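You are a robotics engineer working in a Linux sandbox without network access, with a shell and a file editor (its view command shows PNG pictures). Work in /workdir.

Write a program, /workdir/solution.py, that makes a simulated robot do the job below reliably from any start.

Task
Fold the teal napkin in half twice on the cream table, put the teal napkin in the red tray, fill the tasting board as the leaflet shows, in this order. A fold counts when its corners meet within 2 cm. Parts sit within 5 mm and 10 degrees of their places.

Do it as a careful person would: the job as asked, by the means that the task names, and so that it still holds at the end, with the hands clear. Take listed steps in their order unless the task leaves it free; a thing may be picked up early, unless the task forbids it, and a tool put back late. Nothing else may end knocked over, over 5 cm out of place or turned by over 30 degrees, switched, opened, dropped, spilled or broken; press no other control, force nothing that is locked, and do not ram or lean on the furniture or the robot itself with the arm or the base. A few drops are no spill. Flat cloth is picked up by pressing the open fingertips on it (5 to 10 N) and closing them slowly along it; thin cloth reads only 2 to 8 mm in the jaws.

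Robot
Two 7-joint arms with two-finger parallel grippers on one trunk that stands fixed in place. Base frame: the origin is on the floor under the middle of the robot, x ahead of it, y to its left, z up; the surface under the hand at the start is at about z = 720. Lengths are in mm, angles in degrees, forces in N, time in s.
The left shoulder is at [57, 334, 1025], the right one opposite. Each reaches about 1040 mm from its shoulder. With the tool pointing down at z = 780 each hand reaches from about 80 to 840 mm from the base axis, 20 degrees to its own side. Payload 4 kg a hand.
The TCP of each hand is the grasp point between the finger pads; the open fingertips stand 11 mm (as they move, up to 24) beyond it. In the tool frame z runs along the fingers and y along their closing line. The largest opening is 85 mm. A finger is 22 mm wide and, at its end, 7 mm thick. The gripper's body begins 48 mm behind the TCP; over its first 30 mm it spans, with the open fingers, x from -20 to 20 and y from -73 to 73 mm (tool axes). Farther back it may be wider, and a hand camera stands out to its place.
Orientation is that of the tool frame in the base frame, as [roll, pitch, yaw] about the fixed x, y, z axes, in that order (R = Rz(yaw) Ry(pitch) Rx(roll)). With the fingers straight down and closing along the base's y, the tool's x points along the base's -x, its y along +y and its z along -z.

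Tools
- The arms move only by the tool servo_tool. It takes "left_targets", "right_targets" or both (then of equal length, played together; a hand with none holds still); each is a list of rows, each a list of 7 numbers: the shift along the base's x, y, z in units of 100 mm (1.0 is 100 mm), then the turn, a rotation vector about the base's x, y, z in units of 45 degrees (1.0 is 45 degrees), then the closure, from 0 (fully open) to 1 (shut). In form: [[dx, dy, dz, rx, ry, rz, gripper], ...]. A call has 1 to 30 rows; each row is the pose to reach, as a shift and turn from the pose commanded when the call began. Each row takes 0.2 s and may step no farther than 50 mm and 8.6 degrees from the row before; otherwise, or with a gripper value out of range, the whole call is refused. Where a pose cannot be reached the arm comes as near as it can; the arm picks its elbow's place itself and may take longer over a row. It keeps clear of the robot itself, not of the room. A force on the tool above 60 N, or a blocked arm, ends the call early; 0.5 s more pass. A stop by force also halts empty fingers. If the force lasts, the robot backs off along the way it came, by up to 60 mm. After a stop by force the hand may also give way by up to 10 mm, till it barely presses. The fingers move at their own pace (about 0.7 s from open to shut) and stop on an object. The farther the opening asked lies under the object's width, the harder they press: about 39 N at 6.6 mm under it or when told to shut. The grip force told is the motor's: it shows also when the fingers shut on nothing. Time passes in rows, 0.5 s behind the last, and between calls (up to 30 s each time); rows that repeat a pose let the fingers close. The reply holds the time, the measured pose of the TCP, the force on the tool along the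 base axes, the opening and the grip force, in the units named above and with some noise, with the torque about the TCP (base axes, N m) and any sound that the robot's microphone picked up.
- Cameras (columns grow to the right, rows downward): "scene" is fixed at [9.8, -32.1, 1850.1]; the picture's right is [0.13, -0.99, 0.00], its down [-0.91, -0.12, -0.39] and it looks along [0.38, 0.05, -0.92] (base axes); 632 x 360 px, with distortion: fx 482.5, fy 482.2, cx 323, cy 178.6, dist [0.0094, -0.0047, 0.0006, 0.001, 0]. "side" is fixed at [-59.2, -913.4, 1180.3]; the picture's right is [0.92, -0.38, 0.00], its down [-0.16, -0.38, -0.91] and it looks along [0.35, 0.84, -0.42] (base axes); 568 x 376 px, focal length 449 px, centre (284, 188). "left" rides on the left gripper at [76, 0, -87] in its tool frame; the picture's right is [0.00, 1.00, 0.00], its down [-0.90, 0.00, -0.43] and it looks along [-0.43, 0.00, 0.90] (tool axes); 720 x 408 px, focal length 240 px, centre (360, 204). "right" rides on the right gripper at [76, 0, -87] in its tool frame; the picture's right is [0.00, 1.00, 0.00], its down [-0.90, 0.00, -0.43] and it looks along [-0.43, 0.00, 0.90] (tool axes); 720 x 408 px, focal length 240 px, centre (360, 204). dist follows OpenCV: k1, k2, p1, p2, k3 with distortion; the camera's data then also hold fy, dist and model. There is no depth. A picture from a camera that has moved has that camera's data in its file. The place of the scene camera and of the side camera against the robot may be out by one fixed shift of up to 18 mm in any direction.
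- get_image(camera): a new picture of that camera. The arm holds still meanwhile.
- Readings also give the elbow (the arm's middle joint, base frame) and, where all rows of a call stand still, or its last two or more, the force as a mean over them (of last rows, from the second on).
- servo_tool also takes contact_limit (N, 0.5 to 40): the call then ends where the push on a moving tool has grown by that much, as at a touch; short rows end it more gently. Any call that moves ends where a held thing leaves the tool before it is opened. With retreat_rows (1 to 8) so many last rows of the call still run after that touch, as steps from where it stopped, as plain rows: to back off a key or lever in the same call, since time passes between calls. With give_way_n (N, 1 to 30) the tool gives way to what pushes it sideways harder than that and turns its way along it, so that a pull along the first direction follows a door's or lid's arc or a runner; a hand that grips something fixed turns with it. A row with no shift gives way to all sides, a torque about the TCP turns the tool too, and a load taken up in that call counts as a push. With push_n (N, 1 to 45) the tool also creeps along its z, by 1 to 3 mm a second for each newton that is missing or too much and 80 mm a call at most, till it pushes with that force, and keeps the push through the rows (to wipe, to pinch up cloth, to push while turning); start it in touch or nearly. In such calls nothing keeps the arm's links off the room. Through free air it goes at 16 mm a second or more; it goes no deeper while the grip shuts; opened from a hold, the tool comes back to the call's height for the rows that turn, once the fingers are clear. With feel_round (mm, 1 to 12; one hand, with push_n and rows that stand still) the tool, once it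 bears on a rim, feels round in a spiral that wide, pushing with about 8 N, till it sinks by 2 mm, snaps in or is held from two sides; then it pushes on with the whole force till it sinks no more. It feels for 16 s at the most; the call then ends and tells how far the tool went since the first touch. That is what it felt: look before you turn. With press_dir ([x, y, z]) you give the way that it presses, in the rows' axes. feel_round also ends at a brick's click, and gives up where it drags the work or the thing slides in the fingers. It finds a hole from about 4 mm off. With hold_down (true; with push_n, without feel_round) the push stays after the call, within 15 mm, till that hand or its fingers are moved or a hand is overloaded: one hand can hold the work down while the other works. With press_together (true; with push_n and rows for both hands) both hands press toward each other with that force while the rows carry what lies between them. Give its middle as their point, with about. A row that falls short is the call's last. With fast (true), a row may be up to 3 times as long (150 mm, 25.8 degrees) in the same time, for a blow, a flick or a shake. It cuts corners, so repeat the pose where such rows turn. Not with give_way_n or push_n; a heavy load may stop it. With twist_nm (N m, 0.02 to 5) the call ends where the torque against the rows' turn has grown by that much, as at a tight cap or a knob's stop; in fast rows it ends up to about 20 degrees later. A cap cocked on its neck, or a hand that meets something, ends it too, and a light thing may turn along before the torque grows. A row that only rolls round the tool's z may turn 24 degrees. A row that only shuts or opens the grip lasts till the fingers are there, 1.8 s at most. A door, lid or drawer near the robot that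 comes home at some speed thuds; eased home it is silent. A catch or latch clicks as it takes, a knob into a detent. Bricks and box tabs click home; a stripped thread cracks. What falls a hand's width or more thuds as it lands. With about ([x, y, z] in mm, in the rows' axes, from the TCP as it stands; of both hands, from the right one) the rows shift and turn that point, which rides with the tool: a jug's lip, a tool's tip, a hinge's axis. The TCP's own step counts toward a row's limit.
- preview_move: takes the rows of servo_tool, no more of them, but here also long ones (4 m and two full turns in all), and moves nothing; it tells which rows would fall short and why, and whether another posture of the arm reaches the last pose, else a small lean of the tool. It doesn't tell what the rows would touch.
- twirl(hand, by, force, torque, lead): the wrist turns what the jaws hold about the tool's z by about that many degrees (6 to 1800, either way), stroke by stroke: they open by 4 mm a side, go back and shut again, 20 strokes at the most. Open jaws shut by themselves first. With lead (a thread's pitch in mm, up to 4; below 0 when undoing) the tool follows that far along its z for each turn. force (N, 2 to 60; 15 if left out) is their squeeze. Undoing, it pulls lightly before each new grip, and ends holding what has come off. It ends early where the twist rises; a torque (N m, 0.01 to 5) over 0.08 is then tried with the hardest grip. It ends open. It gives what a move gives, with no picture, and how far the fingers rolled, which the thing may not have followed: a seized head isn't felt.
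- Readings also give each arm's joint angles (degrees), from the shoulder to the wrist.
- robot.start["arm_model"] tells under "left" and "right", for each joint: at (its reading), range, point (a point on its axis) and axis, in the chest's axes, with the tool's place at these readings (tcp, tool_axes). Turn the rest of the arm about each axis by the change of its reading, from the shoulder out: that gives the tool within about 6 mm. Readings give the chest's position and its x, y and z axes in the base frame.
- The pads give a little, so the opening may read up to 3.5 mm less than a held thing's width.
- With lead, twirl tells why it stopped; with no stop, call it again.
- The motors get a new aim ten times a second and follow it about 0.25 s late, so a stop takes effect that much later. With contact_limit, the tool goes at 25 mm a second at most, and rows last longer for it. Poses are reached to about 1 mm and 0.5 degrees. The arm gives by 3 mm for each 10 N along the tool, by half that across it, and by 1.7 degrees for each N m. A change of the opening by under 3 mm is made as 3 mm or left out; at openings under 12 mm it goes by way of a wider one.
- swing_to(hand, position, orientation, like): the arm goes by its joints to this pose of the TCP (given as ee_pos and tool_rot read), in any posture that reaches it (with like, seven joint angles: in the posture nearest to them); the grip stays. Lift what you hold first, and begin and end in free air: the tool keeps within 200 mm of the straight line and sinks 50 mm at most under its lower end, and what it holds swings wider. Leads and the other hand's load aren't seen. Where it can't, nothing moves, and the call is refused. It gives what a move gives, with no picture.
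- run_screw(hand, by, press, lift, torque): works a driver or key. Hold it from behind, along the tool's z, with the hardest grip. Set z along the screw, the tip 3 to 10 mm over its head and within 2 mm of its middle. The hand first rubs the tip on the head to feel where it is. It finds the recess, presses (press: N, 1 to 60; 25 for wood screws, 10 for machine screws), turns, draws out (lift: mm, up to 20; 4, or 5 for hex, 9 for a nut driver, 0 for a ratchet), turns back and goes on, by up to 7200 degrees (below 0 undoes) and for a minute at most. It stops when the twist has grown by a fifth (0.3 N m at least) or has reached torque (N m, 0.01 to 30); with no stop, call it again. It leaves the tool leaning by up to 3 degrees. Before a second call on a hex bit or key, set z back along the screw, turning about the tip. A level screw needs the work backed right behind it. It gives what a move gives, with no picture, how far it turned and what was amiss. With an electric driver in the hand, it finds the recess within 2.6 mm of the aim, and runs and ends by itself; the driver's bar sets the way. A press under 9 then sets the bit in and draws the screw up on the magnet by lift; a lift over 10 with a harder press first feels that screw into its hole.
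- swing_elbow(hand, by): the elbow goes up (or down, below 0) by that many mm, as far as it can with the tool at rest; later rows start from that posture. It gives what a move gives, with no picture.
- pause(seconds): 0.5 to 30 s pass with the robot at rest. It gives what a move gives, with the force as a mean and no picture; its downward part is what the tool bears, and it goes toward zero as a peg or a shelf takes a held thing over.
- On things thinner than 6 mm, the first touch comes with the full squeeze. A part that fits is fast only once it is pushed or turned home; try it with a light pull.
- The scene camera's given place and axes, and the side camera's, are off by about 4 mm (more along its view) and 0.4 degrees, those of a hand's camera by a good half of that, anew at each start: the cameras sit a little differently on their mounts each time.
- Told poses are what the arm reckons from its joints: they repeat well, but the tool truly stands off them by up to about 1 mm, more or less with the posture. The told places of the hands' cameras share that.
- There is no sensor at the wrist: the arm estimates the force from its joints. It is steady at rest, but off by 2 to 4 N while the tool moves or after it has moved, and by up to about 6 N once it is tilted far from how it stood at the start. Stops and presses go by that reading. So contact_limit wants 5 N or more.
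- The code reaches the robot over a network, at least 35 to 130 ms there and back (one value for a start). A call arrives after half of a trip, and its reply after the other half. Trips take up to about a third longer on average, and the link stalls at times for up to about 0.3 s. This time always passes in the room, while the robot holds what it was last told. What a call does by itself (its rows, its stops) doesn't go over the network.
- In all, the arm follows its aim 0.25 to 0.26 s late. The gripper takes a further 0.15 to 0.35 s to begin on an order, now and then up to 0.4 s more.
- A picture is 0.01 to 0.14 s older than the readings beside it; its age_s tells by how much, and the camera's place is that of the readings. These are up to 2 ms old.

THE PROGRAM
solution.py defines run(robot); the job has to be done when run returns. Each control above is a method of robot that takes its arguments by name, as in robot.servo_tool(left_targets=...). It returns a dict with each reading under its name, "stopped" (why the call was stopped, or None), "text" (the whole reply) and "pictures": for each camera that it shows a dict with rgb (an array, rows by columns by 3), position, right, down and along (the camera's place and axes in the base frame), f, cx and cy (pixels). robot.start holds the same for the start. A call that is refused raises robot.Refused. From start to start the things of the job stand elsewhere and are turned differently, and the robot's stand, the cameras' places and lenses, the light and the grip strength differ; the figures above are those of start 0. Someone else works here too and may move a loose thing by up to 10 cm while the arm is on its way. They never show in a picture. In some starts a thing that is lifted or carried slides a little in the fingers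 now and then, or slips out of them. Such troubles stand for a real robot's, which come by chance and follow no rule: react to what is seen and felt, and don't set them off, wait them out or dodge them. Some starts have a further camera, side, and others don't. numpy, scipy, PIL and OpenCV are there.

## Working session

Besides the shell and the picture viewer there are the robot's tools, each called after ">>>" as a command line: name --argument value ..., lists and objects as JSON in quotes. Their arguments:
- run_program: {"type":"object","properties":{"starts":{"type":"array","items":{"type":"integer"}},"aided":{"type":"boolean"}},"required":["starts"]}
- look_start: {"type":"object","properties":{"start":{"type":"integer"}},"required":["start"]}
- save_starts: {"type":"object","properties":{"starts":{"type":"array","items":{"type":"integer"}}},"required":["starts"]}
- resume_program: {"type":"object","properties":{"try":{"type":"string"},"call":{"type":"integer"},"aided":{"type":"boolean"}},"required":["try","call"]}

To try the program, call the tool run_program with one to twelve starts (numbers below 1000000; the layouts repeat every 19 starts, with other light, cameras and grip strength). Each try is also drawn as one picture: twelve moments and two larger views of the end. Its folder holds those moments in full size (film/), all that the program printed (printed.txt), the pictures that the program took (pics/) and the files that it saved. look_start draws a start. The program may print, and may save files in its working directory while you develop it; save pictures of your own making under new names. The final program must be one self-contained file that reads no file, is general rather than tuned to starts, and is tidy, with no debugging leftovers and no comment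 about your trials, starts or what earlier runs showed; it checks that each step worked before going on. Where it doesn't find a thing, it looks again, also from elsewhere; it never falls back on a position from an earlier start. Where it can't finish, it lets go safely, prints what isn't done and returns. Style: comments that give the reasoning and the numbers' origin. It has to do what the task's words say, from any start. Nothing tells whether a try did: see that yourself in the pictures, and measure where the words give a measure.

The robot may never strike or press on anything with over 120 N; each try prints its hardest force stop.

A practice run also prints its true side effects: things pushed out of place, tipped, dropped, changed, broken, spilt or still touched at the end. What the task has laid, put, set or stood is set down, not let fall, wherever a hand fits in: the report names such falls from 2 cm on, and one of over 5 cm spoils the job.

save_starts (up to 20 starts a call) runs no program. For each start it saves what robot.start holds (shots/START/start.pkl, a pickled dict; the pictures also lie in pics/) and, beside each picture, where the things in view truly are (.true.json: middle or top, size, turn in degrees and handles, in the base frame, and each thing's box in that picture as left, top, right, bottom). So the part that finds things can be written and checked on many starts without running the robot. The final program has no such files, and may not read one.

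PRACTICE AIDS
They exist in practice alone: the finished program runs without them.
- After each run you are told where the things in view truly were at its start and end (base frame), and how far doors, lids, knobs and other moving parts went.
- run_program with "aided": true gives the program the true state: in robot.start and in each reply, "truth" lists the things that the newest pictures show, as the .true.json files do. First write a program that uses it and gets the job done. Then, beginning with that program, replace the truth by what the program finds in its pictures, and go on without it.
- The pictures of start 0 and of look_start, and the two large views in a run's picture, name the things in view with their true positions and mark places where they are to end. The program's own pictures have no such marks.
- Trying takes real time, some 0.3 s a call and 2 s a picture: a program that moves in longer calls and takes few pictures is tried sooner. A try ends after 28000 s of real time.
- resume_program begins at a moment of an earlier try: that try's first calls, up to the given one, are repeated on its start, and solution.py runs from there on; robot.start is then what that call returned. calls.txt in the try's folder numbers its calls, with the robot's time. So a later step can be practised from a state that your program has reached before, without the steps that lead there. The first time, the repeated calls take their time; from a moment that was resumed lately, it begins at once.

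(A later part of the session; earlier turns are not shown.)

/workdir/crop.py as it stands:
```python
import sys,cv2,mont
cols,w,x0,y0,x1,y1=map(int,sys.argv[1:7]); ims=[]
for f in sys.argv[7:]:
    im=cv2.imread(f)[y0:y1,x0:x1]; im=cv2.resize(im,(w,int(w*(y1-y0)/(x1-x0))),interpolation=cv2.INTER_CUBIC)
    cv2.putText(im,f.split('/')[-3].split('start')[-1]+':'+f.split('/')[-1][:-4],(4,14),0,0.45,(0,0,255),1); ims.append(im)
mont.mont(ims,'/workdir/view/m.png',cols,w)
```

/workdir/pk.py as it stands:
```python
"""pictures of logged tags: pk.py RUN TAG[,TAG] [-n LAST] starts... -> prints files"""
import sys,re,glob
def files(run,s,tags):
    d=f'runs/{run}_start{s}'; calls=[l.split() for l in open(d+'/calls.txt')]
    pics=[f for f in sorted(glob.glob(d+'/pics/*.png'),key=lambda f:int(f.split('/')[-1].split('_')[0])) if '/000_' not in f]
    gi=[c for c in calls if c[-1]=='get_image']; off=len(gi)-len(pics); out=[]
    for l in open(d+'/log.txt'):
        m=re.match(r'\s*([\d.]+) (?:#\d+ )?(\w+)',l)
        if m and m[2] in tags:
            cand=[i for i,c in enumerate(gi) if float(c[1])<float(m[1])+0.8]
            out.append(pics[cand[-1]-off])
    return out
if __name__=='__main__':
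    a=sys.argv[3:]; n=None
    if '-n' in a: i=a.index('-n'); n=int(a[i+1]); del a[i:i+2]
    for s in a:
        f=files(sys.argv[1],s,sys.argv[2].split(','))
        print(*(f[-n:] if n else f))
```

>>> run_program --starts '[3850,3851,3852,3853,3854,3855,3856,3857,3858,3859,3860,3861]' --aided true

```text
start 3850: the program ran to its end; ended at 701 s after 386 calls; force stops 0; side effects: none; picture: runs/068_start3850/film.png
truly, at the start (base frame, mm): teal napkin middle [441.0, 6.0, 739.0], its own corners [[462.0, 109.0, 721.0], [499.0, -1.0, 721.0], [499.0, -73.0, 721.0], [361.0, -4.0, 721.0]], 22% lying open; cream table top [505.0, 0.0, 720.0], turned -90.0 degrees; red tray top [534.0, -298.0, 724.0], turned -87.0 degrees; vanilla taster middle [425.0, 345.0, 750.0], turned -78.0 degrees; wafer roll middle [535.0, 415.0, 762.0], turned -85.0 degrees; gelato spoon middle [544.0, 296.0, 771.0], turned -85.0 degrees; strawberry taster middle [442.0, 240.0, 750.0], turned 10.0 degrees; wafer roll middle [538.0, 376.0, 762.0], turned -85.0 degrees; gelato spoon middle [547.0, 256.0, 771.0], turned -85.0 degrees; chocolate taster middle [433.0, 520.0, 750.0], turned -49.0 degrees; wafer roll middle [541.0, 336.0, 762.0], turned -85.0 degrees; gelato spoon middle [550.0, 216.0, 771.0], turned -85.0 degrees; table number middle [554.0, 176.0, 771.0], turned -85.0 degrees; tasting leaflet middle [695.0, 423.0, 853.0], turned -90.0 degrees; garnish rack middle [544.0, 296.0, 734.0], turned -85.0 degrees; tasting board middle [330.0, 325.0, 730.0], turned -90.0 degrees
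truly, at the end (base frame, mm): teal napkin middle [531.0, -312.0, 726.0], its own corners [[440.0, -258.0, 728.0], [453.0, -256.0, 732.0], [450.0, -246.0, 734.0], [442.0, -255.0, 738.0]], 27% lying open; cream table top [505.0, 0.0, 720.0], turned -90.0 degrees; red tray top [534.0, -300.0, 724.0], turned -87.0 degrees; vanilla taster middle [323.0, 413.0, 756.0], turned -33.0 degrees; wafer roll middle [323.0, 253.0, 797.0], turned -90.0 degrees; gelato spoon middle [361.0, 219.0, 770.0], turned -90.0 degrees; strawberry taster middle [323.0, 333.0, 756.0], turned 15.0 degrees; wafer roll middle [323.0, 333.0, 797.0], turned -89.0 degrees; gelato spoon middle [361.0, 298.0, 770.0], turned -90.0 degrees; chocolate taster middle [322.0, 253.0, 756.0], turned -53.0 degrees; wafer roll middle [323.0, 413.0, 797.0], turned -90.0 degrees; gelato spoon middle [360.0, 379.0, 770.0], turned -90.0 degrees; table number middle [361.0, 433.0, 770.0], turned -90.0 degrees; tasting board middle [331.0, 325.0, 730.0], turned -90.0 degrees; garnish rack middle [546.0, 296.0, 734.0], turned -86.0 degrees; red tray middle [534.0, -300.0, 730.0], turned -87.0 degrees
The job is done.

start 3851: the program ran to its end; ended at 801 s after 422 calls; force stops 0; side effects: none; picture: runs/068_start3851/film.png
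truly, at the start (base frame, mm): teal napkin middle [453.0, -124.0, 737.0], its own corners [[494.0, -6.0, 721.0], [536.0, -108.0, 721.0], [510.0, -204.0, 721.0], [367.0, -139.0, 721.0]], 28% lying open; cream table top [505.0, -100.0, 720.0], turned -90.0 degrees; red tray top [446.0, -395.0, 724.0], turned -54.0 degrees; vanilla taster middle [441.0, 301.0, 750.0], turned -80.0 degrees; wafer roll middle [557.0, 304.0, 762.0], turned -94.0 degrees; gelato spoon middle [550.0, 184.0, 771.0], turned -94.0 degrees; strawberry taster middle [440.0, 146.0, 750.0], turned -158.0 degrees; wafer roll middle [555.0, 264.0, 762.0], turned -94.0 degrees; gelato spoon middle [547.0, 144.0, 771.0], turned -94.0 degrees; chocolate taster middle [453.0, 36.0, 750.0], turned -125.0 degrees; wafer roll middle [552.0, 224.0, 762.0], turned -94.0 degrees; gelato spoon middle [544.0, 104.0, 771.0], turned -94.0 degrees; table number middle [542.0, 64.0, 771.0], turned -94.0 degrees; tasting leaflet middle [699.0, 310.0, 853.0], turned -90.0 degrees; garnish rack middle [550.0, 184.0, 734.0], turned -94.0 degrees; tasting board middle [330.0, 225.0, 730.0], turned -90.0 degrees
truly, at the end (base frame, mm): teal napkin middle [436.0, -399.0, 728.0], its own corners [[430.0, -295.0, 726.0], [431.0, -295.0, 725.0], [441.0, -297.0, 733.0], [442.0, -296.0, 725.0]], 25% lying open; cream table top [505.0, -100.0, 720.0], turned -90.0 degrees; red tray top [445.0, -397.0, 724.0], turned -53.0 degrees; vanilla taster middle [324.0, 310.0, 756.0], turned 0.0 degrees; wafer roll middle [461.0, 159.0, 755.0], turned -84.0 degrees; gelato spoon middle [362.0, 119.0, 770.0], turned -92.0 degrees; strawberry taster middle [323.0, 230.0, 756.0], turned -162.0 degrees; wafer roll middle [322.0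, 230.0, 797.0], turned -92.0 degrees; gelato spoon middle [358.0, 199.0, 770.0], turned -92.0 degrees; chocolate taster middle [322.0, 150.0, 756.0], turned -133.0 degrees; wafer roll middle [323.0, 310.0, 797.0], turned -89.0 degrees; gelato spoon middle [362.0, 275.0, 770.0], turned -92.0 degrees; table number middle [362.0, 329.0, 770.0], turned -91.0 degrees; tasting board middle [331.0, 222.0, 730.0], turned -91.0 degrees; red tray middle [445.0, -397.0, 730.0], turned -53.0 degrees; garnish rack middle [549.0, 184.0, 734.0], turned -94.0 degrees
Not done: wafer in chocolate: no wafer is left in the rack

start 3852: the program ran to its end; ended at 798 s after 420 calls; force stops 0; side effects: none; picture: runs/068_start3852/film.png
truly, at the start (base frame, mm): teal napkin middle [423.0, -102.0, 739.0], its own corners [[463.0, -1.0, 722.0], [467.0, -107.0, 721.0], [434.0, -214.0, 721.0], [340.0, -65.0, 721.0]], 23% lying open; cream table top [505.0, -100.0, 720.0], turned -90.0 degrees; red tray top [466.0, -476.0, 724.0], turned -106.0 degrees; vanilla taster middle [471.0, 372.0, 750.0], turned -89.0 degrees; wafer roll middle [551.0, 352.0, 762.0], turned -92.0 degrees; gelato spoon middle [547.0, 232.0, 771.0], turned -92.0 degrees; strawberry taster middle [467.0, 101.0, 750.0], turned -32.0 degrees; wafer roll middle [550.0, 312.0, 762.0], turned -92.0 degrees; gelato spoon middle [546.0, 192.0, 771.0], turned -92.0 degrees; chocolate taster middle [441.0, 265.0, 750.0], turned 2.0 degrees; wafer roll middle [548.0, 272.0, 762.0], turned -92.0 degrees; gelato spoon middle [545.0, 152.0, 771.0], turned -92.0 degrees; table number middle [544.0, 112.0, 771.0], turned -92.0 degrees; garnish rack middle [547.0, 232.0, 734.0], turned -92.0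 degrees; tasting leaflet middle [694.0, 302.0, 853.0], turned -90.0 degrees; tasting board middle [330.0, 225.0, 730.0], turned -90.0 degrees
truly, at the end (base frame, mm): teal napkin middle [455.0, -469.0, 727.0], its own corners [[407.0, -385.0, 733.0], [409.0, -375.0, 733.0], [399.0, -374.0, 728.0], [399.0, -377.0, 725.0]], 26% lying open; cream table top [505.0, -100.0, 720.0], turned -90.0 degrees; red tray top [463.0, -475.0, 724.0], turned -106.0 degrees; vanilla taster middle [323.0, 312.0, 756.0], turned -108.0 degrees; wafer roll middle [322.0, 152.0, 797.0], turned -92.0 degrees; gelato spoon middle [360.0, 118.0, 770.0], turned -90.0 degrees; strawberry taster middle [322.0, 232.0, 756.0], turned -43.0 degrees; wafer roll middle [322.0, 232.0, 797.0], turned -90.0 degrees; gelato spoon middle [359.0, 201.0, 770.0], turned -90.0 degrees; chocolate taster middle [323.0, 152.0, 756.0], turned -2.0 degrees; wafer roll middle [323.0, 312.0, 797.0], turned -89.0 degrees; gelato spoon middle [362.0, 276.0, 770.0], turned -90.0 degrees; table number middle [362.0, 332.0, 770.0], turned -90.0 degrees; tasting board middle [331.0, 224.0, 730.0], turned -90.0 degrees; red tray middle [463.0, -475.0, 730.0], turned -106.0 degrees; garnish rack middle [545.0, 231.0, 734.0], turned -91.0 degrees
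The job is done.

start 3853: the program ran to its end; ended at 718 s after 396 calls; force stops 0; side effects: none; picture: runs/068_start3853/film.png
truly, at the start (base frame, mm): teal napkin middle [423.0, -144.0, 739.0], its own corners [[463.0, -40.0, 721.0], [467.0, -159.0, 721.0], [450.0, -233.0, 721.0], [359.0, -139.0, 721.0]], 20% lying open; cream table top [505.0, -100.0, 720.0], turned -90.0 degrees; red tray top [582.0, -417.0, 724.0], turned -107.0 degrees; vanilla taster middle [431.0, 245.0, 750.0], turned 162.0 degrees; wafer roll middle [534.0, 290.0, 762.0], turned -91.0 degrees; gelato spoon middle [532.0, 170.0, 771.0], turned -91.0 degrees; strawberry taster middle [381.0, 11.0, 750.0], turned 133.0 degrees; wafer roll middle [534.0, 250.0, 762.0], turned -91.0 degrees; gelato spoon middle [531.0, 130.0, 771.0], turned -91.0 degrees; chocolate taster middle [528.0, 411.0, 750.0], turned 159.0 degrees; wafer roll middle [533.0, 210.0, 762.0], turned -91.0 degrees; gelato spoon middle [531.0, 90.0, 771.0], turned -91.0 degrees; table number middle [530.0, 50.0, 771.0], turned -91.0 degrees; tasting leaflet middle [702.0, 297.0, 853.0], turned -90.0 degrees; garnish rack middle [532.0, 170.0, 734.0], turned -91.0 degrees; tasting board middle [330.0, 225.0, 730.0], turned -90.0 degrees
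truly, at the end (base frame, mm): teal napkin middle [581.0, -408.0, 727.0], its own corners [[513.0, -314.0, 725.0], [546.0, -324.0, 730.0], [558.0, -309.0, 732.0], [520.0, -321.0, 733.0]], 28% lying open; cream table top [505.0, -100.0, 720.0], turned -90.0 degrees; red tray top [583.0, -413.0, 724.0], turned -107.0 degrees; vanilla taster middle [323.0, 312.0, 756.0], turned -130.0 degrees; wafer roll middle [320.0, 152.0, 797.0], turned -92.0 degrees; gelato spoon middle [360.0, 201.0, 770.0], turned -90.0 degrees; strawberry taster middle [321.0, 232.0, 756.0], turned 97.0 degrees; wafer roll middle [321.0, 232.0, 797.0], turned -92.0 degrees; gelato spoon middle [357.0, 276.0, 770.0], turned -90.0 degrees; chocolate taster middle [321.0, 151.0, 756.0], turned 155.0 degrees; wafer roll middle [323.0, 312.0, 797.0], turned -90.0 degrees; gelato spoon middle [425.0, 244.0, 723.0], turned 46.0 degrees; table number middle [361.0, 331.0, 770.0], turned -91.0 degrees; tasting board middle [330.0, 223.0, 730.0], turned -91.0 degrees; garnish rack middle [532.0, 170.0, 734.0], turned -91.0 degrees; red tray middle [583.0, -413.0, 730.0], turned -107.0 degrees
Not done: spoon in hole 4: no spoon is left in the rack

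start 3854: the program ran to its end; ended at 736 s after 400 calls; force stops 0; side effects: none; picture: runs/068_start3854/film.png
truly, at the start (base frame, mm): teal napkin middle [537.0, -74.0, 740.0], its own corners [[588.0, 44.0, 721.0], [589.0, -83.0, 721.0], [589.0, -176.0, 721.0], [446.0, -34.0, 726.0]], 25% lying open; cream table top [605.0, -100.0, 720.0], turned -90.0 degrees; red tray top [628.0, -392.0, 724.0], turned -68.0 degrees; vanilla taster middle [529.0, 180.0, 750.0], turned -154.0 degrees; wafer roll middle [645.0, 320.0, 762.0], turned -92.0 degrees; gelato spoon middle [640.0, 200.0, 771.0], turned -92.0 degrees; strawberry taster middle [468.0, 424.0, 750.0], turned -81.0 degrees; wafer roll middle [643.0, 280.0, 762.0], turned -92.0 degrees; gelato spoon middle [639.0, 160.0, 771.0], turned -92.0 degrees; chocolate taster middle [554.0, 290.0, 750.0], turned 44.0 degrees; wafer roll middle [642.0, 240.0, 762.0], turned -92.0 degrees; gelato spoon middle [637.0, 120.0, 771.0], turned -92.0 degrees; table number middle [636.0, 80.0, 771.0], turned -92.0 degrees; tasting board middle [430.0, 225.0, 730.0], turned -90.0 degrees; garnish rack middle [640.0, 200.0, 734.0], turned -92.0 degrees; tasting leaflet middle [793.0, 311.0, 853.0], turned -92.0 degrees
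truly, at the end (base frame, mm): teal napkin middle [621.0, -393.0, 728.0], its own corners [[691.0, -299.0, 727.0], [655.0, -291.0, 725.0], [640.0, -299.0, 731.0], [652.0, -298.0, 726.0]], 27% lying open; cream table top [605.0, -100.0, 720.0], turned -90.0 degrees; red tray top [628.0, -392.0, 724.0], turned -68.0 degrees; vanilla taster middle [423.0, 315.0, 756.0], turned -100.0 degrees; wafer roll middle [422.0, 154.0, 797.0], turned -92.0 degrees; gelato spoon middle [458.0, 117.0, 770.0], turned -90.0 degrees; strawberry taster middle [422.0, 234.0, 756.0], turned -59.0 degrees; wafer roll middle [422.0, 234.0, 797.0], turned -91.0 degrees; gelato spoon middle [460.0, 201.0, 770.0], turned -90.0 degrees; chocolate taster middle [422.0, 154.0, 756.0], turned 43.0 degrees; wafer roll middle [422.0, 315.0, 797.0], turned -89.0 degrees; gelato spoon middle [461.0, 277.0, 770.0], turned -90.0 degrees; table number middle [460.0, 334.0, 770.0], turned -90.0 degrees; tasting board middle [430.0, 226.0, 730.0], turned -90.0 degrees; red tray middle [628.0, -392.0, 730.0], turned -68.0 degrees
The job is done.

start 3855: the program ran to its end; ended at 703 s after 388 calls; force stops 0; side effects: none; picture: runs/068_start3855/film.png
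truly, at the start (base frame, mm): teal napkin middle [605.0, -165.0, 740.0], its own corners [[636.0, -47.0, 721.0], [671.0, -148.0, 721.0], [661.0, -232.0, 721.0], [495.0, -160.0, 722.0]], 23% lying open; cream table top [655.0, -150.0, 720.0], turned -90.0 degrees; red tray top [627.0, -420.0, 724.0], turned -102.0 degrees; vanilla taster middle [593.0, 199.0, 750.0], turned -117.0 degrees; wafer roll middle [690.0, 302.0, 762.0], turned -86.0 degrees; gelato spoon middle [698.0, 182.0, 771.0], turned -86.0 degrees; strawberry taster middle [601.0, 10.0, 750.0], turned 69.0 degrees; wafer roll middle [693.0, 262.0, 762.0], turned -86.0 degrees; gelato spoon middle [701.0, 142.0, 771.0], turned -86.0 degrees; chocolate taster middle [604.0, 341.0, 750.0], turned -65.0 degrees; wafer roll middle [695.0, 222.0, 762.0], turned -86.0 degrees; gelato spoon middle [704.0, 102.0, 771.0], turned -86.0 degrees; table number middle [707.0, 62.0, 771.0], turned -86.0 degrees; tasting board middle [480.0, 175.0, 730.0], turned -90.0 degrees; garnish rack middle [698.0, 182.0, 734.0], turned -86.0 degrees; tasting leaflet middle [849.0, 259.0, 853.0], turned -91.0 degrees
truly, at the end (base frame, mm): teal napkin middle [621.0, -436.0, 728.0], its own corners [[551.0, -357.0, 725.0], [553.0, -360.0, 726.0], [561.0, -369.0, 742.0], [550.0, -358.0, 725.0]], 24% lying open; cream table top [655.0, -150.0, 720.0], turned -90.0 degrees; red tray top [625.0, -420.0, 724.0], turned -102.0 degrees; vanilla taster middle [471.0, 263.0, 756.0], turned -153.0 degrees; wafer roll middle [471.0, 103.0, 797.0], turned -101.0 degrees; gelato spoon middle [509.0, 69.0, 770.0], turned -90.0 degrees; strawberry taster middle [471.0, 183.0, 756.0], turned 30.0 degrees; wafer roll middle [471.0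, 183.0, 797.0], turned -92.0 degrees; gelato spoon middle [510.0, 148.0, 770.0], turned -90.0 degrees; chocolate taster middle [471.0, 103.0, 756.0], turned -65.0 degrees; wafer roll middle [471.0, 263.0, 797.0], turned -90.0 degrees; gelato spoon middle [509.0, 229.0, 770.0], turned -90.0 degrees; table number middle [509.0, 282.0, 770.0], turned -90.0 degrees; tasting board middle [479.0, 175.0, 730.0], turned -90.0 degrees; red tray middle [625.0, -420.0, 730.0], turned -102.0 degrees
The job is done.

start 3856: the program ran to its end; ended at 723 s after 394 calls; force stops 0; side effects: none; picture: runs/068_start3856/film.png
truly, at the start (base frame, mm): teal napkin middle [452.0, -35.0, 738.0], its own corners [[484.0, 67.0, 721.0], [494.0, -45.0, 721.0], [479.0, -130.0, 721.0], [398.0, -30.0, 721.0]], 23% lying open; cream table top [555.0, -50.0, 720.0], turned -90.0 degrees; red tray top [596.0, -350.0, 724.0], turned -66.0 degrees; vanilla taster middle [418.0, 81.0, 750.0], turned 39.0 degrees; wafer roll middle [587.0, 377.0, 762.0], turned -90.0 degrees; gelato spoon middle [586.0, 257.0, 771.0], turned -90.0 degrees; strawberry taster middle [518.0, 446.0, 750.0], turned 93.0 degrees; wafer roll middle [586.0, 337.0, 762.0], turned -90.0 degrees; gelato spoon middle [585.0, 217.0, 771.0], turned -90.0 degrees; chocolate taster middle [504.0, 366.0, 750.0], turned 1.0 degrees; wafer roll middle [586.0, 297.0, 762.0], turned -90.0 degrees; gelato spoon middle [585.0, 177.0, 771.0], turned -90.0 degrees; table number middle [585.0, 137.0, 771.0], turned -90.0 degrees; garnish rack middle [586.0, 257.0, 734.0], turned -90.0 degrees; tasting leaflet middle [744.0, 374.0, 853.0], turned -90.0 degrees; tasting board middle [380.0, 275.0,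 730.0], turned -90.0 degrees
truly, at the end (base frame, mm): teal napkin middle [608.0, -342.0, 726.0], its own corners [[645.0, -231.0, 725.0], [654.0, -263.0, 729.0], [656.0, -262.0, 728.0], [646.0, -235.0, 728.0]], 29% lying open; cream table top [555.0, -50.0, 720.0], turned -90.0 degrees; red tray top [605.0, -346.0, 724.0], turned -67.0 degrees; vanilla taster middle [373.0, 363.0, 756.0], turned 1.0 degrees; wafer roll middle [373.0, 203.0, 797.0], turned -90.0 degrees; gelato spoon middle [417.0, 233.0, 743.0], turned 88.0 degrees; strawberry taster middle [374.0, 283.0, 756.0], turned 94.0 degrees; wafer roll middle [374.0, 283.0, 797.0], turned -87.0 degrees; gelato spoon middle [584.0, 218.0, 771.0], turned -90.0 degrees; chocolate taster middle [374.0, 203.0, 756.0], turned 4.0 degrees; wafer roll middle [373.0, 363.0, 797.0], turned -90.0 degrees; gelato spoon middle [412.0, 330.0, 770.0], turned -90.0 degrees; table number middle [411.0, 383.0, 770.0], turned -90.0 degrees; tasting board middle [382.0, 275.0, 730.0], turned -90.0 degrees; garnish rack middle [586.0, 257.0, 734.0], turned -91.0 degrees; red tray middle [605.0, -346.0, 730.0], turned -67.0 degrees
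Not done: spoon in hole 3: no spoon is left in the rack; spoon in hole 4: no spoon is left in the rack

start 3857: the program ran to its end; ended at 689 s after 378 calls; force stops 0; side effects: none; picture: runs/068_start3857/film.png
truly, at the start (base frame, mm): teal napkin middle [493.0, -136.0, 740.0], its own corners [[496.0, -26.0, 721.0], [550.0, -143.0, 739.0], [552.0, -195.0, 721.0], [437.0, -163.0, 721.0]], 21% lying open; cream table top [505.0, -100.0, 720.0], turned -90.0 degrees; red tray top [384.0, -403.0, 724.0], turned -84.0 degrees; vanilla taster middle [428.0, 224.0, 750.0], turned 161.0 degrees; wafer roll middle [557.0, 356.0, 762.0], turned -95.0 degrees; gelato spoon middle [547.0, 237.0, 771.0], turned -95.0 degrees; strawberry taster middle [460.0, 82.0, 750.0], turned -44.0 degrees; wafer roll middle [554.0, 317.0, 762.0], turned -95.0 degrees; gelato spoon middle [543.0, 197.0, 771.0], turned -95.0 degrees; chocolate taster middle [466.0, 393.0, 750.0], turned 99.0 degrees; wafer roll middle [550.0, 277.0, 762.0], turned -95.0 degrees; gelato spoon middle [540.0, 157.0, 771.0], turned -95.0 degrees; table number middle [536.0, 117.0, 771.0], turned -95.0 degrees; garnish rack middle [547.0, 237.0, 734.0], turned -95.0 degrees; tasting leaflet middle [699.0, 310.0, 853.0], turned -90.0 degrees; tasting board middle [330.0, 225.0, 730.0], turned -90.0 degrees
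truly, at the end (base frame, mm): teal napkin middle [381.0, -395.0, 727.0], its own corners [[442.0, -299.0, 725.0], [449.0, -335.0, 729.0], [467.0, -344.0, 729.0], [448.0, -303.0, 725.0]], 30% lying open; cream table top [505.0, -100.0, 720.0], turned -90.0 degrees; red tray top [384.0, -402.0, 724.0], turned -84.0 degrees; vanilla taster middle [322.0, 313.0, 756.0], turned -87.0 degrees; wafer roll middle [321.0, 153.0, 797.0], turned -89.0 degrees; gelato spoon middle [362.0, 122.0, 770.0], turned -90.0 degrees; strawberry taster middle [322.0, 233.0, 756.0], turned -44.0 degrees; wafer roll middle [322.0, 233.0, 797.0], turned -91.0 degrees; gelato spoon middle [360.0, 199.0, 770.0], turned -90.0 degrees; chocolate taster middle [322.0, 153.0, 756.0], turned 96.0 degrees; wafer roll middle [322.0, 313.0, 797.0], turned -92.0 degrees; gelato spoon middle [360.0, 279.0, 770.0], turned -90.0 degrees; table number middle [361.0, 332.0, 770.0], turned -90.0 degrees; red tray middle [384.0, -402.0, 730.0], turned -84.0 degrees; tasting board middle [330.0, 225.0, 730.0], turned -90.0 degrees; garnish rack middle [546.0, 237.0, 734.0], turned -95.0 degrees
The job is done.

start 3858: the program ran to its end; ended at 781 s after 425 calls; force stops 0; side effects: none; picture: runs/068_start3858/film.png
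truly, at the start (base frame, mm): teal napkin middle [507.0, -193.0, 739.0], its own corners [[541.0, -91.0, 721.0], [561.0, -200.0, 721.0], [555.0, -271.0, 724.0], [454.0, -186.0, 720.0]], 20% lying open; cream table top [655.0, -150.0, 720.0], turned -90.0 degrees; red tray top [736.0, -494.0, 724.0], turned -129.0 degrees; vanilla taster middle [578.0, 171.0, 750.0], turned 170.0 degrees; wafer roll middle [680.0, 295.0, 762.0], turned -90.0 degrees; gelato spoon middle [680.0, 175.0, 771.0], turned -90.0 degrees; strawberry taster middle [688.0, -39.0, 750.0], turned -178.0 degrees; wafer roll middle [680.0, 255.0, 762.0], turned -90.0 degrees; gelato spoon middle [680.0, 135.0, 771.0], turned -90.0 degrees; chocolate taster middle [565.0, -16.0, 750.0], turned -111.0 degrees; wafer roll middle [680.0, 215.0, 762.0], turned -90.0 degrees; gelato spoon middle [680.0, 95.0, 771.0], turned -90.0 degrees; table number middle [680.0, 55.0, 771.0], turned -90.0 degrees; tasting board middle [480.0, 175.0, 730.0], turned -90.0 degrees; garnish rack middle [680.0, 175.0, 734.0], turned -90.0 degrees; tasting leaflet middle [849.0, 207.0, 853.0], turned -89.0 degrees
truly, at the end (base frame, mm): teal napkin middle [752.0, -483.0, 729.0], its own corners [[753.0, -385.0, 734.0], [751.0, -382.0, 729.0], [772.0, -377.0, 726.0], [746.0, -382.0, 725.0]], 27% lying open; cream table top [655.0, -150.0, 720.0], turned -90.0 degrees; red tray top [737.0, -492.0, 724.0], turned -129.0 degrees; vanilla taster middle [473.0, 263.0, 756.0], turned -142.0 degrees; wafer roll middle [473.0, 102.0, 797.0], turned -94.0 degrees; gelato spoon middle [510.0, 68.0, 770.0], turned -90.0 degrees; strawberry taster middle [473.0, 183.0, 756.0], turned 162.0 degrees; wafer roll middle [473.0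, 183.0, 797.0], turned -92.0 degrees; gelato spoon middle [511.0, 148.0, 770.0], turned -90.0 degrees; chocolate taster middle [473.0, 103.0, 756.0], turned -104.0 degrees; wafer roll middle [473.0, 263.0, 797.0], turned -92.0 degrees; gelato spoon middle [510.0, 228.0, 770.0], turned -90.0 degrees; table number middle [510.0, 283.0, 770.0], turned -90.0 degrees; tasting board middle [481.0, 174.0, 730.0], turned -90.0 degrees
The job is done.

start 3859: the program ran to its end; ended at 810 s after 430 calls; force stops 0; side effects: none; picture: runs/068_start3859/film.png
truly, at the start (base frame, mm): teal napkin middle [542.0, -59.0, 744.0], its own corners [[565.0, 52.0, 721.0], [595.0, -68.0, 721.0], [599.0, -140.0, 721.0], [452.0, -46.0, 721.0]], 22% lying open; cream table top [655.0, -50.0, 720.0], turned -90.0 degrees; red tray top [677.0, -361.0, 724.0], turned -80.0 degrees; vanilla taster middle [579.0, 274.0, 750.0], turned -81.0 degrees; wafer roll middle [697.0, 405.0, 762.0], turned -91.0 degrees; gelato spoon middle [695.0, 285.0, 771.0], turned -91.0 degrees; strawberry taster middle [594.0, 84.0, 750.0], turned -123.0 degrees; wafer roll middle [697.0, 365.0, 762.0], turned -91.0 degrees; gelato spoon middle [694.0, 245.0, 771.0], turned -91.0 degrees; chocolate taster middle [579.0, 384.0, 750.0], turned -68.0 degrees; wafer roll middle [696.0, 325.0, 762.0], turned -91.0 degrees; gelato spoon middle [693.0, 205.0, 771.0], turned -91.0 degrees; table number middle [693.0, 165.0, 771.0], turned -91.0 degrees; tasting board middle [480.0, 275.0, 730.0], turned -90.0 degrees; garnish rack middle [695.0, 285.0, 734.0], turned -91.0 degrees; tasting leaflet middle [843.0, 370.0, 853.0], turned -91.0 degrees
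truly, at the end (base frame, mm): teal napkin middle [679.0, -354.0, 728.0], its own corners [[741.0, -282.0, 729.0], [728.0, -255.0, 725.0], [737.0, -258.0, 728.0], [750.0, -289.0, 736.0]], 27% lying open; cream table top [655.0, -50.0, 720.0], turned -90.0 degrees; red tray top [680.0, -360.0, 724.0], turned -80.0 degrees; vanilla taster middle [471.0, 363.0, 756.0], turned -140.0 degrees; wafer roll middle [472.0, 203.0, 797.0], turned -101.0 degrees; gelato spoon middle [501.0, 160.0, 743.0], turned -104.0 degrees; strawberry taster middle [472.0, 283.0, 756.0], turned -125.0 degrees; wafer roll middle [472.0, 282.0, 797.0], turned -90.0 degrees; gelato spoon middle [510.0, 249.0, 770.0], turned -90.0 degrees; chocolate taster middle [472.0, 203.0, 756.0], turned -71.0 degrees; wafer roll middle [471.0, 362.0, 797.0], turned -91.0 degrees; gelato spoon middle [508.0, 326.0, 770.0], turned -89.0 degrees; table number middle [509.0, 383.0, 770.0], turned -89.0 degrees; tasting board middle [480.0, 275.0, 730.0], turned -90.0 degrees
Not done: spoon in hole 4: no spoon is left in the rack

start 3860: the program ran to its end; ended at 511 s after 210 calls; force stops 0; side effects: none; picture: runs/068_start3860/film.png
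truly, at the start (base frame, mm): teal napkin middle [469.0, -175.0, 739.0], its own corners [[497.0, -67.0, 723.0], [520.0, -173.0, 721.0], [522.0, -272.0, 721.0], [367.0, -143.0, 721.0]], 25% lying open; cream table top [505.0, -100.0, 720.0], turned -90.0 degrees; red tray top [440.0, -415.0, 724.0], turned -104.0 degrees; vanilla taster middle [439.0, 100.0, 750.0], turned -82.0 degrees; wafer roll middle [549.0, 326.0, 762.0], turned -88.0 degrees; gelato spoon middle [553.0, 206.0, 771.0], turned -88.0 degrees; strawberry taster middle [582.0, -15.0, 750.0], turned -145.0 degrees; wafer roll middle [551.0, 286.0, 762.0], turned -88.0 degrees; gelato spoon middle [554.0, 166.0, 771.0], turned -88.0 degrees; chocolate taster middle [407.0, 409.0, 750.0], turned -86.0 degrees; wafer roll middle [552.0, 246.0, 762.0], turned -88.0 degrees; gelato spoon middle [556.0, 126.0, 771.0], turned -88.0 degrees; table number middle [557.0, 86.0, 771.0], turned -88.0 degrees; garnish rack middle [553.0, 206.0, 734.0], turned -88.0 degrees; tasting leaflet middle [699.0, 294.0, 853.0], turned -91.0 degrees; tasting board middle [330.0, 225.0, 730.0], turned -90.0 degrees
truly, at the end (base frame, mm): teal napkin middle [463.0, -142.0, 723.0], its own corners [[314.0, 15.0, 724.0], [618.0, -4.0, 726.0], [607.0, -297.0, 721.0], [319.0, -233.0, 721.0]], 87% lying open; cream table top [505.0, -100.0, 720.0], turned -90.0 degrees; red tray top [442.0, -546.0, 724.0], turned -104.0 degrees; vanilla taster middle [439.0, 100.0, 750.0], turned -82.0 degrees; wafer roll middle [549.0, 326.0, 762.0], turned -88.0 degrees; gelato spoon middle [553.0, 206.0, 771.0], turned -88.0 degrees; strawberry taster middle [461.0, 184.0, 750.0], turned 179.0 degrees; wafer roll middle [551.0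, 286.0, 762.0], turned -88.0 degrees; gelato spoon middle [554.0, 166.0, 771.0], turned -88.0 degrees; chocolate taster middle [407.0, 409.0, 750.0], turned -86.0 degrees; wafer roll middle [552.0, 246.0, 762.0], turned -88.0 degrees; gelato spoon middle [556.0, 126.0, 771.0], turned -88.0 degrees; table number middle [557.0, 86.0, 771.0], turned -88.0 degrees; tasting board middle [330.0, 225.0, 730.0], turned -90.0 degrees; red tray middle [442.0, -546.0, 730.0], turned -104.0 degrees; garnish rack middle [553.0, 206.0, 734.0], turned -88.0 degrees

start 3861: the program ran to its end; ended at 898 s after 464 calls; force stops 0; side effects: none; picture: runs/068_start3861/film.png
truly, at the start (base frame, mm): teal napkin middle [445.0, -61.0, 741.0], its own corners [[471.0, 35.0, 724.0], [496.0, -65.0, 721.0], [480.0, -162.0, 721.0], [361.0, -45.0, 721.0]], 24% lying open; cream table top [555.0, 0.0, 720.0], turned -90.0 degrees; red tray top [434.0, -349.0, 724.0], turned -116.0 degrees; vanilla taster middle [483.0, 348.0, 750.0], turned -89.0 degrees; wafer roll middle [597.0, 360.0, 762.0], turned -88.0 degrees; gelato spoon middle [601.0, 240.0, 771.0], turned -88.0 degrees; strawberry taster middle [472.0, 147.0, 750.0], turned 139.0 degrees; wafer roll middle [598.0, 320.0, 762.0], turned -88.0 degrees; gelato spoon middle [602.0, 200.0, 771.0], turned -88.0 degrees; chocolate taster middle [569.0, 456.0, 750.0], turned -1.0 degrees; wafer roll middle [600.0, 280.0, 762.0], turned -88.0 degrees; gelato spoon middle [604.0, 160.0, 771.0], turned -88.0 degrees; table number middle [605.0, 120.0, 771.0], turned -88.0 degrees; tasting board middle [380.0, 325.0, 730.0], turned -90.0 degrees; tasting leaflet middle [749.0, 410.0, 853.0], turned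 -90.0 degrees; garnish rack middle [601.0, 240.0, 734.0], turned -88.0 degrees
truly, at the end (base frame, mm): teal napkin middle [434.0, -339.0, 728.0], its own corners [[530.0, -331.0, 732.0], [539.0, -304.0, 728.0], [535.0, -300.0, 729.0], [524.0, -313.0, 736.0]], 27% lying open; cream table top [555.0, 0.0, 720.0], turned -90.0 degrees; red tray top [432.0, -347.0, 724.0], turned -115.0 degrees; vanilla taster middle [371.0, 411.0, 756.0], turned -126.0 degrees; wafer roll middle [372.0, 252.0, 797.0], turned -89.0 degrees; gelato spoon middle [410.0, 217.0, 770.0], turned -89.0 degrees; strawberry taster middle [371.0, 332.0, 756.0], turned 142.0 degrees; wafer roll middle [371.0, 332.0, 797.0], turned -88.0 degrees; gelato spoon middle [409.0, 298.0, 770.0], turned -89.0 degrees; chocolate taster middle [372.0, 251.0, 756.0], turned 32.0 degrees; wafer roll middle [370.0, 411.0, 797.0], turned -89.0 degrees; gelato spoon middle [411.0, 374.0, 770.0], turned -89.0 degrees; table number middle [408.0, 431.0, 770.0], turned -90.0 degrees; tasting board middle [379.0, 323.0, 730.0], turned -90.0 degrees; red tray middle [432.0, -347.0, 730.0], turned -115.0 degrees; garnish rack middle [600.0, 240.0, 734.0], turned -88.0 degrees
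The job is done.
```

```bash
cd /workdir && python3 fs.py 068
```

```text
3850 
  F265 P2.0/34|2.0/34 U2.0/33|2.0/34 hang 16,26z7/8/0/7 2.0/34|2.0/34 drag 4,6 
    look 5,6[318x159]t7 crea 4,5 look 5,6[158x318]t7 stag 5,6L311/314 P2.3/34|66.4/1 stag 5,6L305/310 stag 5,6L305/311 P2.3/33|2.9/30 pinc 5,5L248/250 U2.3/34|2.9/30 hang 24z4/14/0/5 2.3/34|2.9/30 drag 13 look 14[166x157]t16 
    look 14[164x157]t16 look 13[158x167]t14 A85.1/0|4.0/9 A85.1/0|2.3/34 p2.3 spin 12 half 12 draw 16 look 17[169x164]t18
3851 
  F336 P2.0/45|2.0/45 U2.0/44|2.0/45 hang 10,21z0/6/5/6 2.0/44|2.0/45 drag 5,6 
    look 4,6[313x157]t6 crea 4,5 look 5,5[156x312]t5 stag 5,5L311/308 P5.1/6|66.7/3 A3.9/16|67.1/4 stag 4,6L300/300 stag 5,6L295/297 P3.5/15|2.7/45 pinc 4,7L246/249 U3.5/16|2.7/45 hang 24z0/1/14/10 3.5/16|2.7/45 drag 13 look 13[156x160]t28 
    look 13[155x160]t28 look 13[155x160]t29 A85.0/0|3.9/12 A85.0/0|2.7/45 p2.7 spin 12 half 13 draw 12 look 12[157x162]t32 STOP servo_tool stopped in row 12 (left hand): the held thin TEXT 721.9 ['heard: thud[[222.0, 261.0, 1407.0], [33.0, -458 SETBACK stopped in row 12 (left hand): the held thing left t GIVEUP wafer in chocolate: no wafer is left in the rack
3852 
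  F339 P2.4/6|4.0/6 A2.0/13|2.8/8 A2.0/13|2.0/29 U2.0/12|2.0/29 hang 7,17z4/2/0/6 2.0/13|2.0/30 drag 2,5 
    look 2,5[312x157]t16 crea 2,5 look 1,5[157x310]t10 stag 1,5L312/313 P6.0/5|66.4/2 A3.6/10|66.4/2 A4.4/3|66.4/2 A3.6/11|66.4/2 stag 2,5L304/305 stag 2,5L302/302 P3.6/10|3.6/29 pinc 2,6L248/249 U3.6/10|3.2/29 hang 12z6/1/0/5 3.6/10|3.2/28 drag 7 look 7[158x157]t10 
    look 7[158x157]t10 look 7[159x157]t10 A85.2/0|2.8/14 p2.8 spin 7 half 15 draw 15 look 15[157x164]t22
3853 
  F277 P2.0/44|2.0/44 U2.0/43|2.0/44 hang 12,17z2/6/0/1 2.0/44|2.0/44 drag 6,7 
    look 6,7[316x157]t10 crea 5,6 look 5,7[157x315]t6 stag 5,7L309/310 P2.8/43|66.4/2 stag 5,7L301/302 stag 6,7L298/299 P2.8/43|4.8/5 A2.8/44|3.2/13 pinc 4,12L250/256 U2.4/44|3.2/14 hang 38z12/23/0/15 2.8/44|3.2/14 drag 27 look 26[160x171]t18 
    look 26[160x171]t18 look 27[171x162]t17 p1.6 spin 28 half 43 draw 45 look 45[169x188]t27 STOP servo_tool stopped in row 11 (left hand): the held thin TEXT 659.2 ['heard: thud[[216.0, 256.0, 1408.0], [35.0, -437 SETBACK stopped in row 11 (left hand): the held thing left t GIVEUP spoon in hole 4: no spoon is left in the rack
3854 
  F263 P2.1/32|2.1/32 U2.1/32|2.1/32 hang 14,27z1/5/3/0 2.1/31|2.1/31 drag 5,11 
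    look 6,10[319x159]t14 crea 5,11 look 5,11[158x315]t8 stag 5,11L306/312 P3.1/30|67.1/2 stag 4,9L301/307 stag 4,9L297/303 P3.1/29|7.3/4 A3.1/30|6.0/7 A3.1/29|4.4/32 A3.1/29|4.7/22 pinc 4,31L253/276 U3.1/30|4.7/22 hang 53z0/38/40/34 2.9/29|4.7/21 drag 41 look 41[160x170]t27 
    look 41[160x170]t27 look 39[170x163]t28 A84.8/0|2.9/32 p2.9 spin 41 half 49 draw 51 look 51[184x161]t36 look 51[186x162]t31
3855 
  F249 P1.9/31|1.9/30 U1.9/31|1.9/31 hang 25,28z1/0/10/3 1.9/30|1.9/31 drag 7,19 
    look 7,19[156x316]t18 crea 6,16 look 5,17[156x314]t16 stag 5,17L311/303 P5.1/4|66.4/1 A3.2/31|66.9/2 stag 5,20L306/292 stag 5,20L303/288 P3.2/31|6.4/5 A3.2/31|4.0/3 A3.2/30|4.0/5 A3.2/31|3.5/10 pinc 3,20L250/240 U3.2/31|3.5/10 hang 39z0/4/16/6 3.2/31|3.5/10 drag 19 look 19[161x161]t24 
    look 19[159x163]t24 look 18[160x160]t24 p2.9 spin 22 half 25 draw 25 look 24[159x159]t35
3856 
  F237 P2.1/37|2.1/37 U2.1/37|2.1/37 hang 10,12z9/8/0/3 2.1/36|2.1/37 drag 2,8 
    look 2,8[323x162]t9 crea 2,6 look 2,6[162x323]t7 stag 2,6L313/314 P2.1/37|66.8/2 P2.4/34|66.8/2 stag 2,6L305/307 stag 4,6L303/304 P2.4/34|2.8/37 pinc 4,5L245/246 U2.4/34|2.8/37 hang 60z7/8/0/4 2.1/34|2.8/37 drag 23 look 23[167x176]t18 
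    look 23[167x176]t18 look 22[167x176]t18 p2.4 spin 26 half 31 draw 31 look 30[170x191]t20 look 33[169x191]t20 STOP servo_tool stopped in row 1 (left hand): the held thing SETBACK stopped in row 1 (left hand): the held thing left th STOP servo_tool stopped in row 6 (left hand): the held thing SETBACK stopped in row 6 (left hand): the held thing left th GIVEUP spoon in hole 3: no spoon is left in the rack GIVEUP spoon in hole 4: no spoon is left in the rack
3857 
  F232 P2.1/42|2.1/42 U2.1/42|2.1/42 hang 9,28z10/10/0/9 2.1/42|2.1/42 drag 2,7 
    look 2,7[316x159]t12 crea 2,5 look 2,5[158x316]t9 stag 2,5L311/311 P10.5/41|67.2/3 A2.7/6|67.2/3 A2.3/41|67.2/3 stag 3,4L304/305 stag 3,3L301/303 P2.3/42|2.7/38 pinc 1,7L246/252 U2.3/42|2.7/37 hang 42z21/26/0/19 2.3/42|2.7/38 drag 41 look 41[176x174]t21 
    look 41[174x175]t21 look 41[174x177]t18 p2.3 spin 43 half 49 draw 51 look 52[173x192]t27 look 51[195x173]t27
3858 
  F339 P7.5/10|2.0/36 A1.7/36|2.0/36 U1.7/36|2.0/35 hang 16,36z12/0/0/7 1.7/36|2.0/36 drag 13,14 
    look 13,13[320x157]t22 crea 11,13 look 11,13[157x319]t15 stag 12,13L308/307 P3.1/10|66.6/2 A2.7/22|66.6/2 stag 12,12L300/295 stag 12,13L296/290 P2.7/22|2.7/26 pinc 7,14L253/245 U2.7/22|2.7/26 hang 30z21/15/0/21 2.7/22|2.7/26 drag 27 look 27[158x168]t27 
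    look 27[158x167]t27 look 27[168x158]t27 p2.0 spin 28 half 28 draw 26 look 26[172x160]t32
3859 
  F351 P3.7/5|1.9/34 A1.9/12|1.9/34 A1.9/34|1.9/33 U1.9/34|1.9/34 hang 10,19z4/5/1/0 1.9/33|1.9/34 drag 3,4 
    look 3,4[157x316]t10 crea 3,5 look 4,5[157x314]t9 stag 3,5L311/311 P2.8/34|67.3/3 stag 3,3L305/306 stag 3,4L300/302 P2.5/34|2.8/34 pinc 4,5L241/248 U2.5/34|2.8/34 hang 41z13/10/6/0 2.5/34|2.8/34 drag 28 look 28[159x168]t29 
    look 28[159x169]t29 look 29[171x162]t30 p2.5 spin 33 half 39 draw 43 look 43[167x188]t37 look 42[166x186]t38 STOP servo_tool stopped in row 6 (left hand): the held thing SETBACK stopped in row 6 (left hand): the held thing left th GIVEUP spoon in hole 4: no spoon is left in the rack
3860
3861 
  F390 P3.7/6|1.9/38 A1.9/11|1.9/38 A1.9/38|1.9/38 U1.9/38|1.9/38 hang 17,22z4/0/5/7 1.9/38|1.9/37 drag 2,10 
    look 2,10[158x313]t11 crea 2,6 look 2,5[158x312]t6 stag 1,5L310/311 P8.1/27|66.7/2 A6.8/26|66.7/1 A7.1/26|66.7/2 A2.8/15|66.7/2 stag 2,6L301/303 stag 1,5L298/300 P2.8/14|4.7/4 A2.8/14|3.1/6 A2.8/14|3.1/4 A2.8/15|2.8/38 pinc 2,11L257/251 U2.8/14|2.8/38 hang 37z0/11/14/29 2.8/14|2.8/38 drag 32 look 32[157x171]t31 
    look 32[157x170]t31 look 31[158x171]t28 A85.2/0|2.8/37 p2.5 spin 30 half 31 draw 32 look 32[174x161]t40 look 33[174x162]t34 SETBACK the fingers missed the part
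```

```bash
cd /workdir && for s in 3850 3852 3853 3854 3856 3857 3858 3859 3861; do echo $s; awk '/ stage /{on=1} on' runs/068_start$s/log.txt | grep -E " (stage|pinched|hang|dipped|dragged) \[" | awk 'NR==1||NR>3' | sed 's/ d .* top/ top/; s/, /,/g; s/open.*//' | cut -d' ' -f3-; done
```

```text
3850
stage [[605,-138,722],[294,-129,722],[288,-130,721],[602,-142,721]] top 727.0 
pinched [[576,-134,721],[328,-130,722],[323,-132,721],[573,-138,721]] top 786.0 
hang [[204,-151,770],[187,-152,780],[181,-156,766],[186,-148,771]] top 916.0 
dipped [[194,-152,621],[173,-154,631],[180,-157,615],[182,-155,619]] top 766.0 
dragged [[367,-154,721],[366,-156,726],[357,-160,727],[364,-159,724]] top 759.0 
3852
stage [[291,-209,722],[292,-209,721],[604,-222,724],[604,-218,727]] top 730.0 
pinched [[324,-201,722],[326,-201,721],[574,-202,723],[573,-198,727]] top 788.0 
hang [[189,-224,771],[190,-218,766],[198,-223,765],[200,-219,770]] top 919.0 
dipped [[175,-224,620],[178,-218,614],[185,-223,614],[189,-221,619]] top 768.0 
dragged [[359,-222,726],[359,-221,726],[362,-224,721],[364,-220,721]] top 762.0 
3853
stage [[601,-273,721],[293,-248,725],[287,-245,725],[596,-272,721]] top 726.0 
pinched [[572,-253,721],[323,-235,725],[313,-228,724],[568,-252,721]] top 788.0 
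hang [[205,-267,766],[176,-265,777],[173,-251,754],[194,-261,769]] top 916.0 
dipped [[192,-268,617],[161,-266,627],[160,-252,604],[179,-262,619]] top 766.0 
dragged [[361,-268,721],[359,-262,728],[341,-252,729],[364,-262,727]] top 760.0 
3854
stage [[628,-230,721],[618,-232,724],[312,-222,723],[316,-219,721]] top 729.0 
pinched [[622,-194,721],[596,-211,721],[343,-209,723],[346,-207,721]] top 777.0 
hang [[264,-205,732],[268,-228,770],[247,-235,772],[268,-225,766]] top 906.0 
dipped [[251,-204,581],[255,-227,619],[236,-234,621],[256,-224,615]] top 755.0 
dragged [[335,-205,723],[369,-227,721],[365,-231,723],[366,-227,721]] top 749.0 
3856
stage [[604,-233,727],[291,-227,722],[292,-228,721],[606,-234,721]] top 727.0 
pinched [[568,-228,726],[324,-211,722],[324,-215,721],[570,-229,721]] top 791.0 
hang [[270,-235,776],[211,-232,777],[210,-237,769],[258,-226,773]] top 917.0 
dipped [[248,-238,623],[192,-237,628],[189,-238,619],[237,-230,622]] top 766.0 
dragged [[370,-254,721],[363,-237,724],[356,-236,724],[369,-250,723]] top 761.0 
3857
stage [[602,-232,729],[291,-221,724],[289,-220,724],[600,-234,725]] top 729.0 
pinched [[571,-233,727],[326,-216,723],[319,-214,723],[570,-233,726]] top 784.0 
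hang [[199,-252,773],[173,-234,778],[181,-220,752],[197,-248,771]] top 917.0 
dipped [[187,-253,624],[160,-234,628],[168,-220,602],[185,-248,621]] top 767.0 
dragged [[370,-250,721],[363,-232,725],[342,-220,724],[363,-248,721]] top 760.0 
3858
stage [[358,-228,727],[364,-237,722],[671,-257,721],[664,-250,729]] top 735.0 
pinched [[390,-224,724],[393,-230,721],[646,-237,721],[635,-234,729]] top 787.0 
hang [[289,-255,776],[300,-254,770],[304,-239,755],[313,-248,776]] top 919.0 
dipped [[273,-257,627],[285,-256,621],[289,-240,605],[300,-250,627]] top 770.0 
dragged [[417,-254,729],[416,-255,723],[403,-237,721],[427,-250,721]] top 763.0 
3859
stage [[364,-133,726],[675,-149,724],[676,-145,721],[365,-136,726]] top 730.0 
pinched [[403,-137,725],[644,-136,724],[647,-137,721],[399,-134,727]] top 777.0 
hang [[302,-144,773],[335,-144,770],[309,-149,766],[298,-130,760]] top 916.0 
dipped [[287,-146,623],[325,-142,621],[297,-149,615],[286,-130,609]] top 765.0 
dragged [[416,-143,723],[423,-146,721],[416,-148,723],[404,-129,732]] top 759.0 
3861
stage [[284,-165,721],[591,-209,721],[592,-209,721],[284,-167,726]] top 726.0 
pinched [[312,-153,721],[566,-195,721],[565,-197,721],[317,-161,726]] top 782.0 
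hang [[213,-178,753],[229,-192,764],[231,-194,767],[210,-200,782]] top 917.0 
dipped [[194,-176,602],[212,-192,613],[215,-193,616],[191,-200,631]] top 766.0 
dragged [[340,-178,725],[359,-194,724],[366,-197,724],[360,-194,730]] top 760.0 
```

```bash
cd /workdir && F=""; for s in 3852 3853 3856 3857 3859 3861; do F="$F $(python3 pk.py 068 stage,pinched,hang,dragged -n 5 $s)"; done; python3 crop.py 5 380 160 20 560 330 $F
```

```text
(no output)
```

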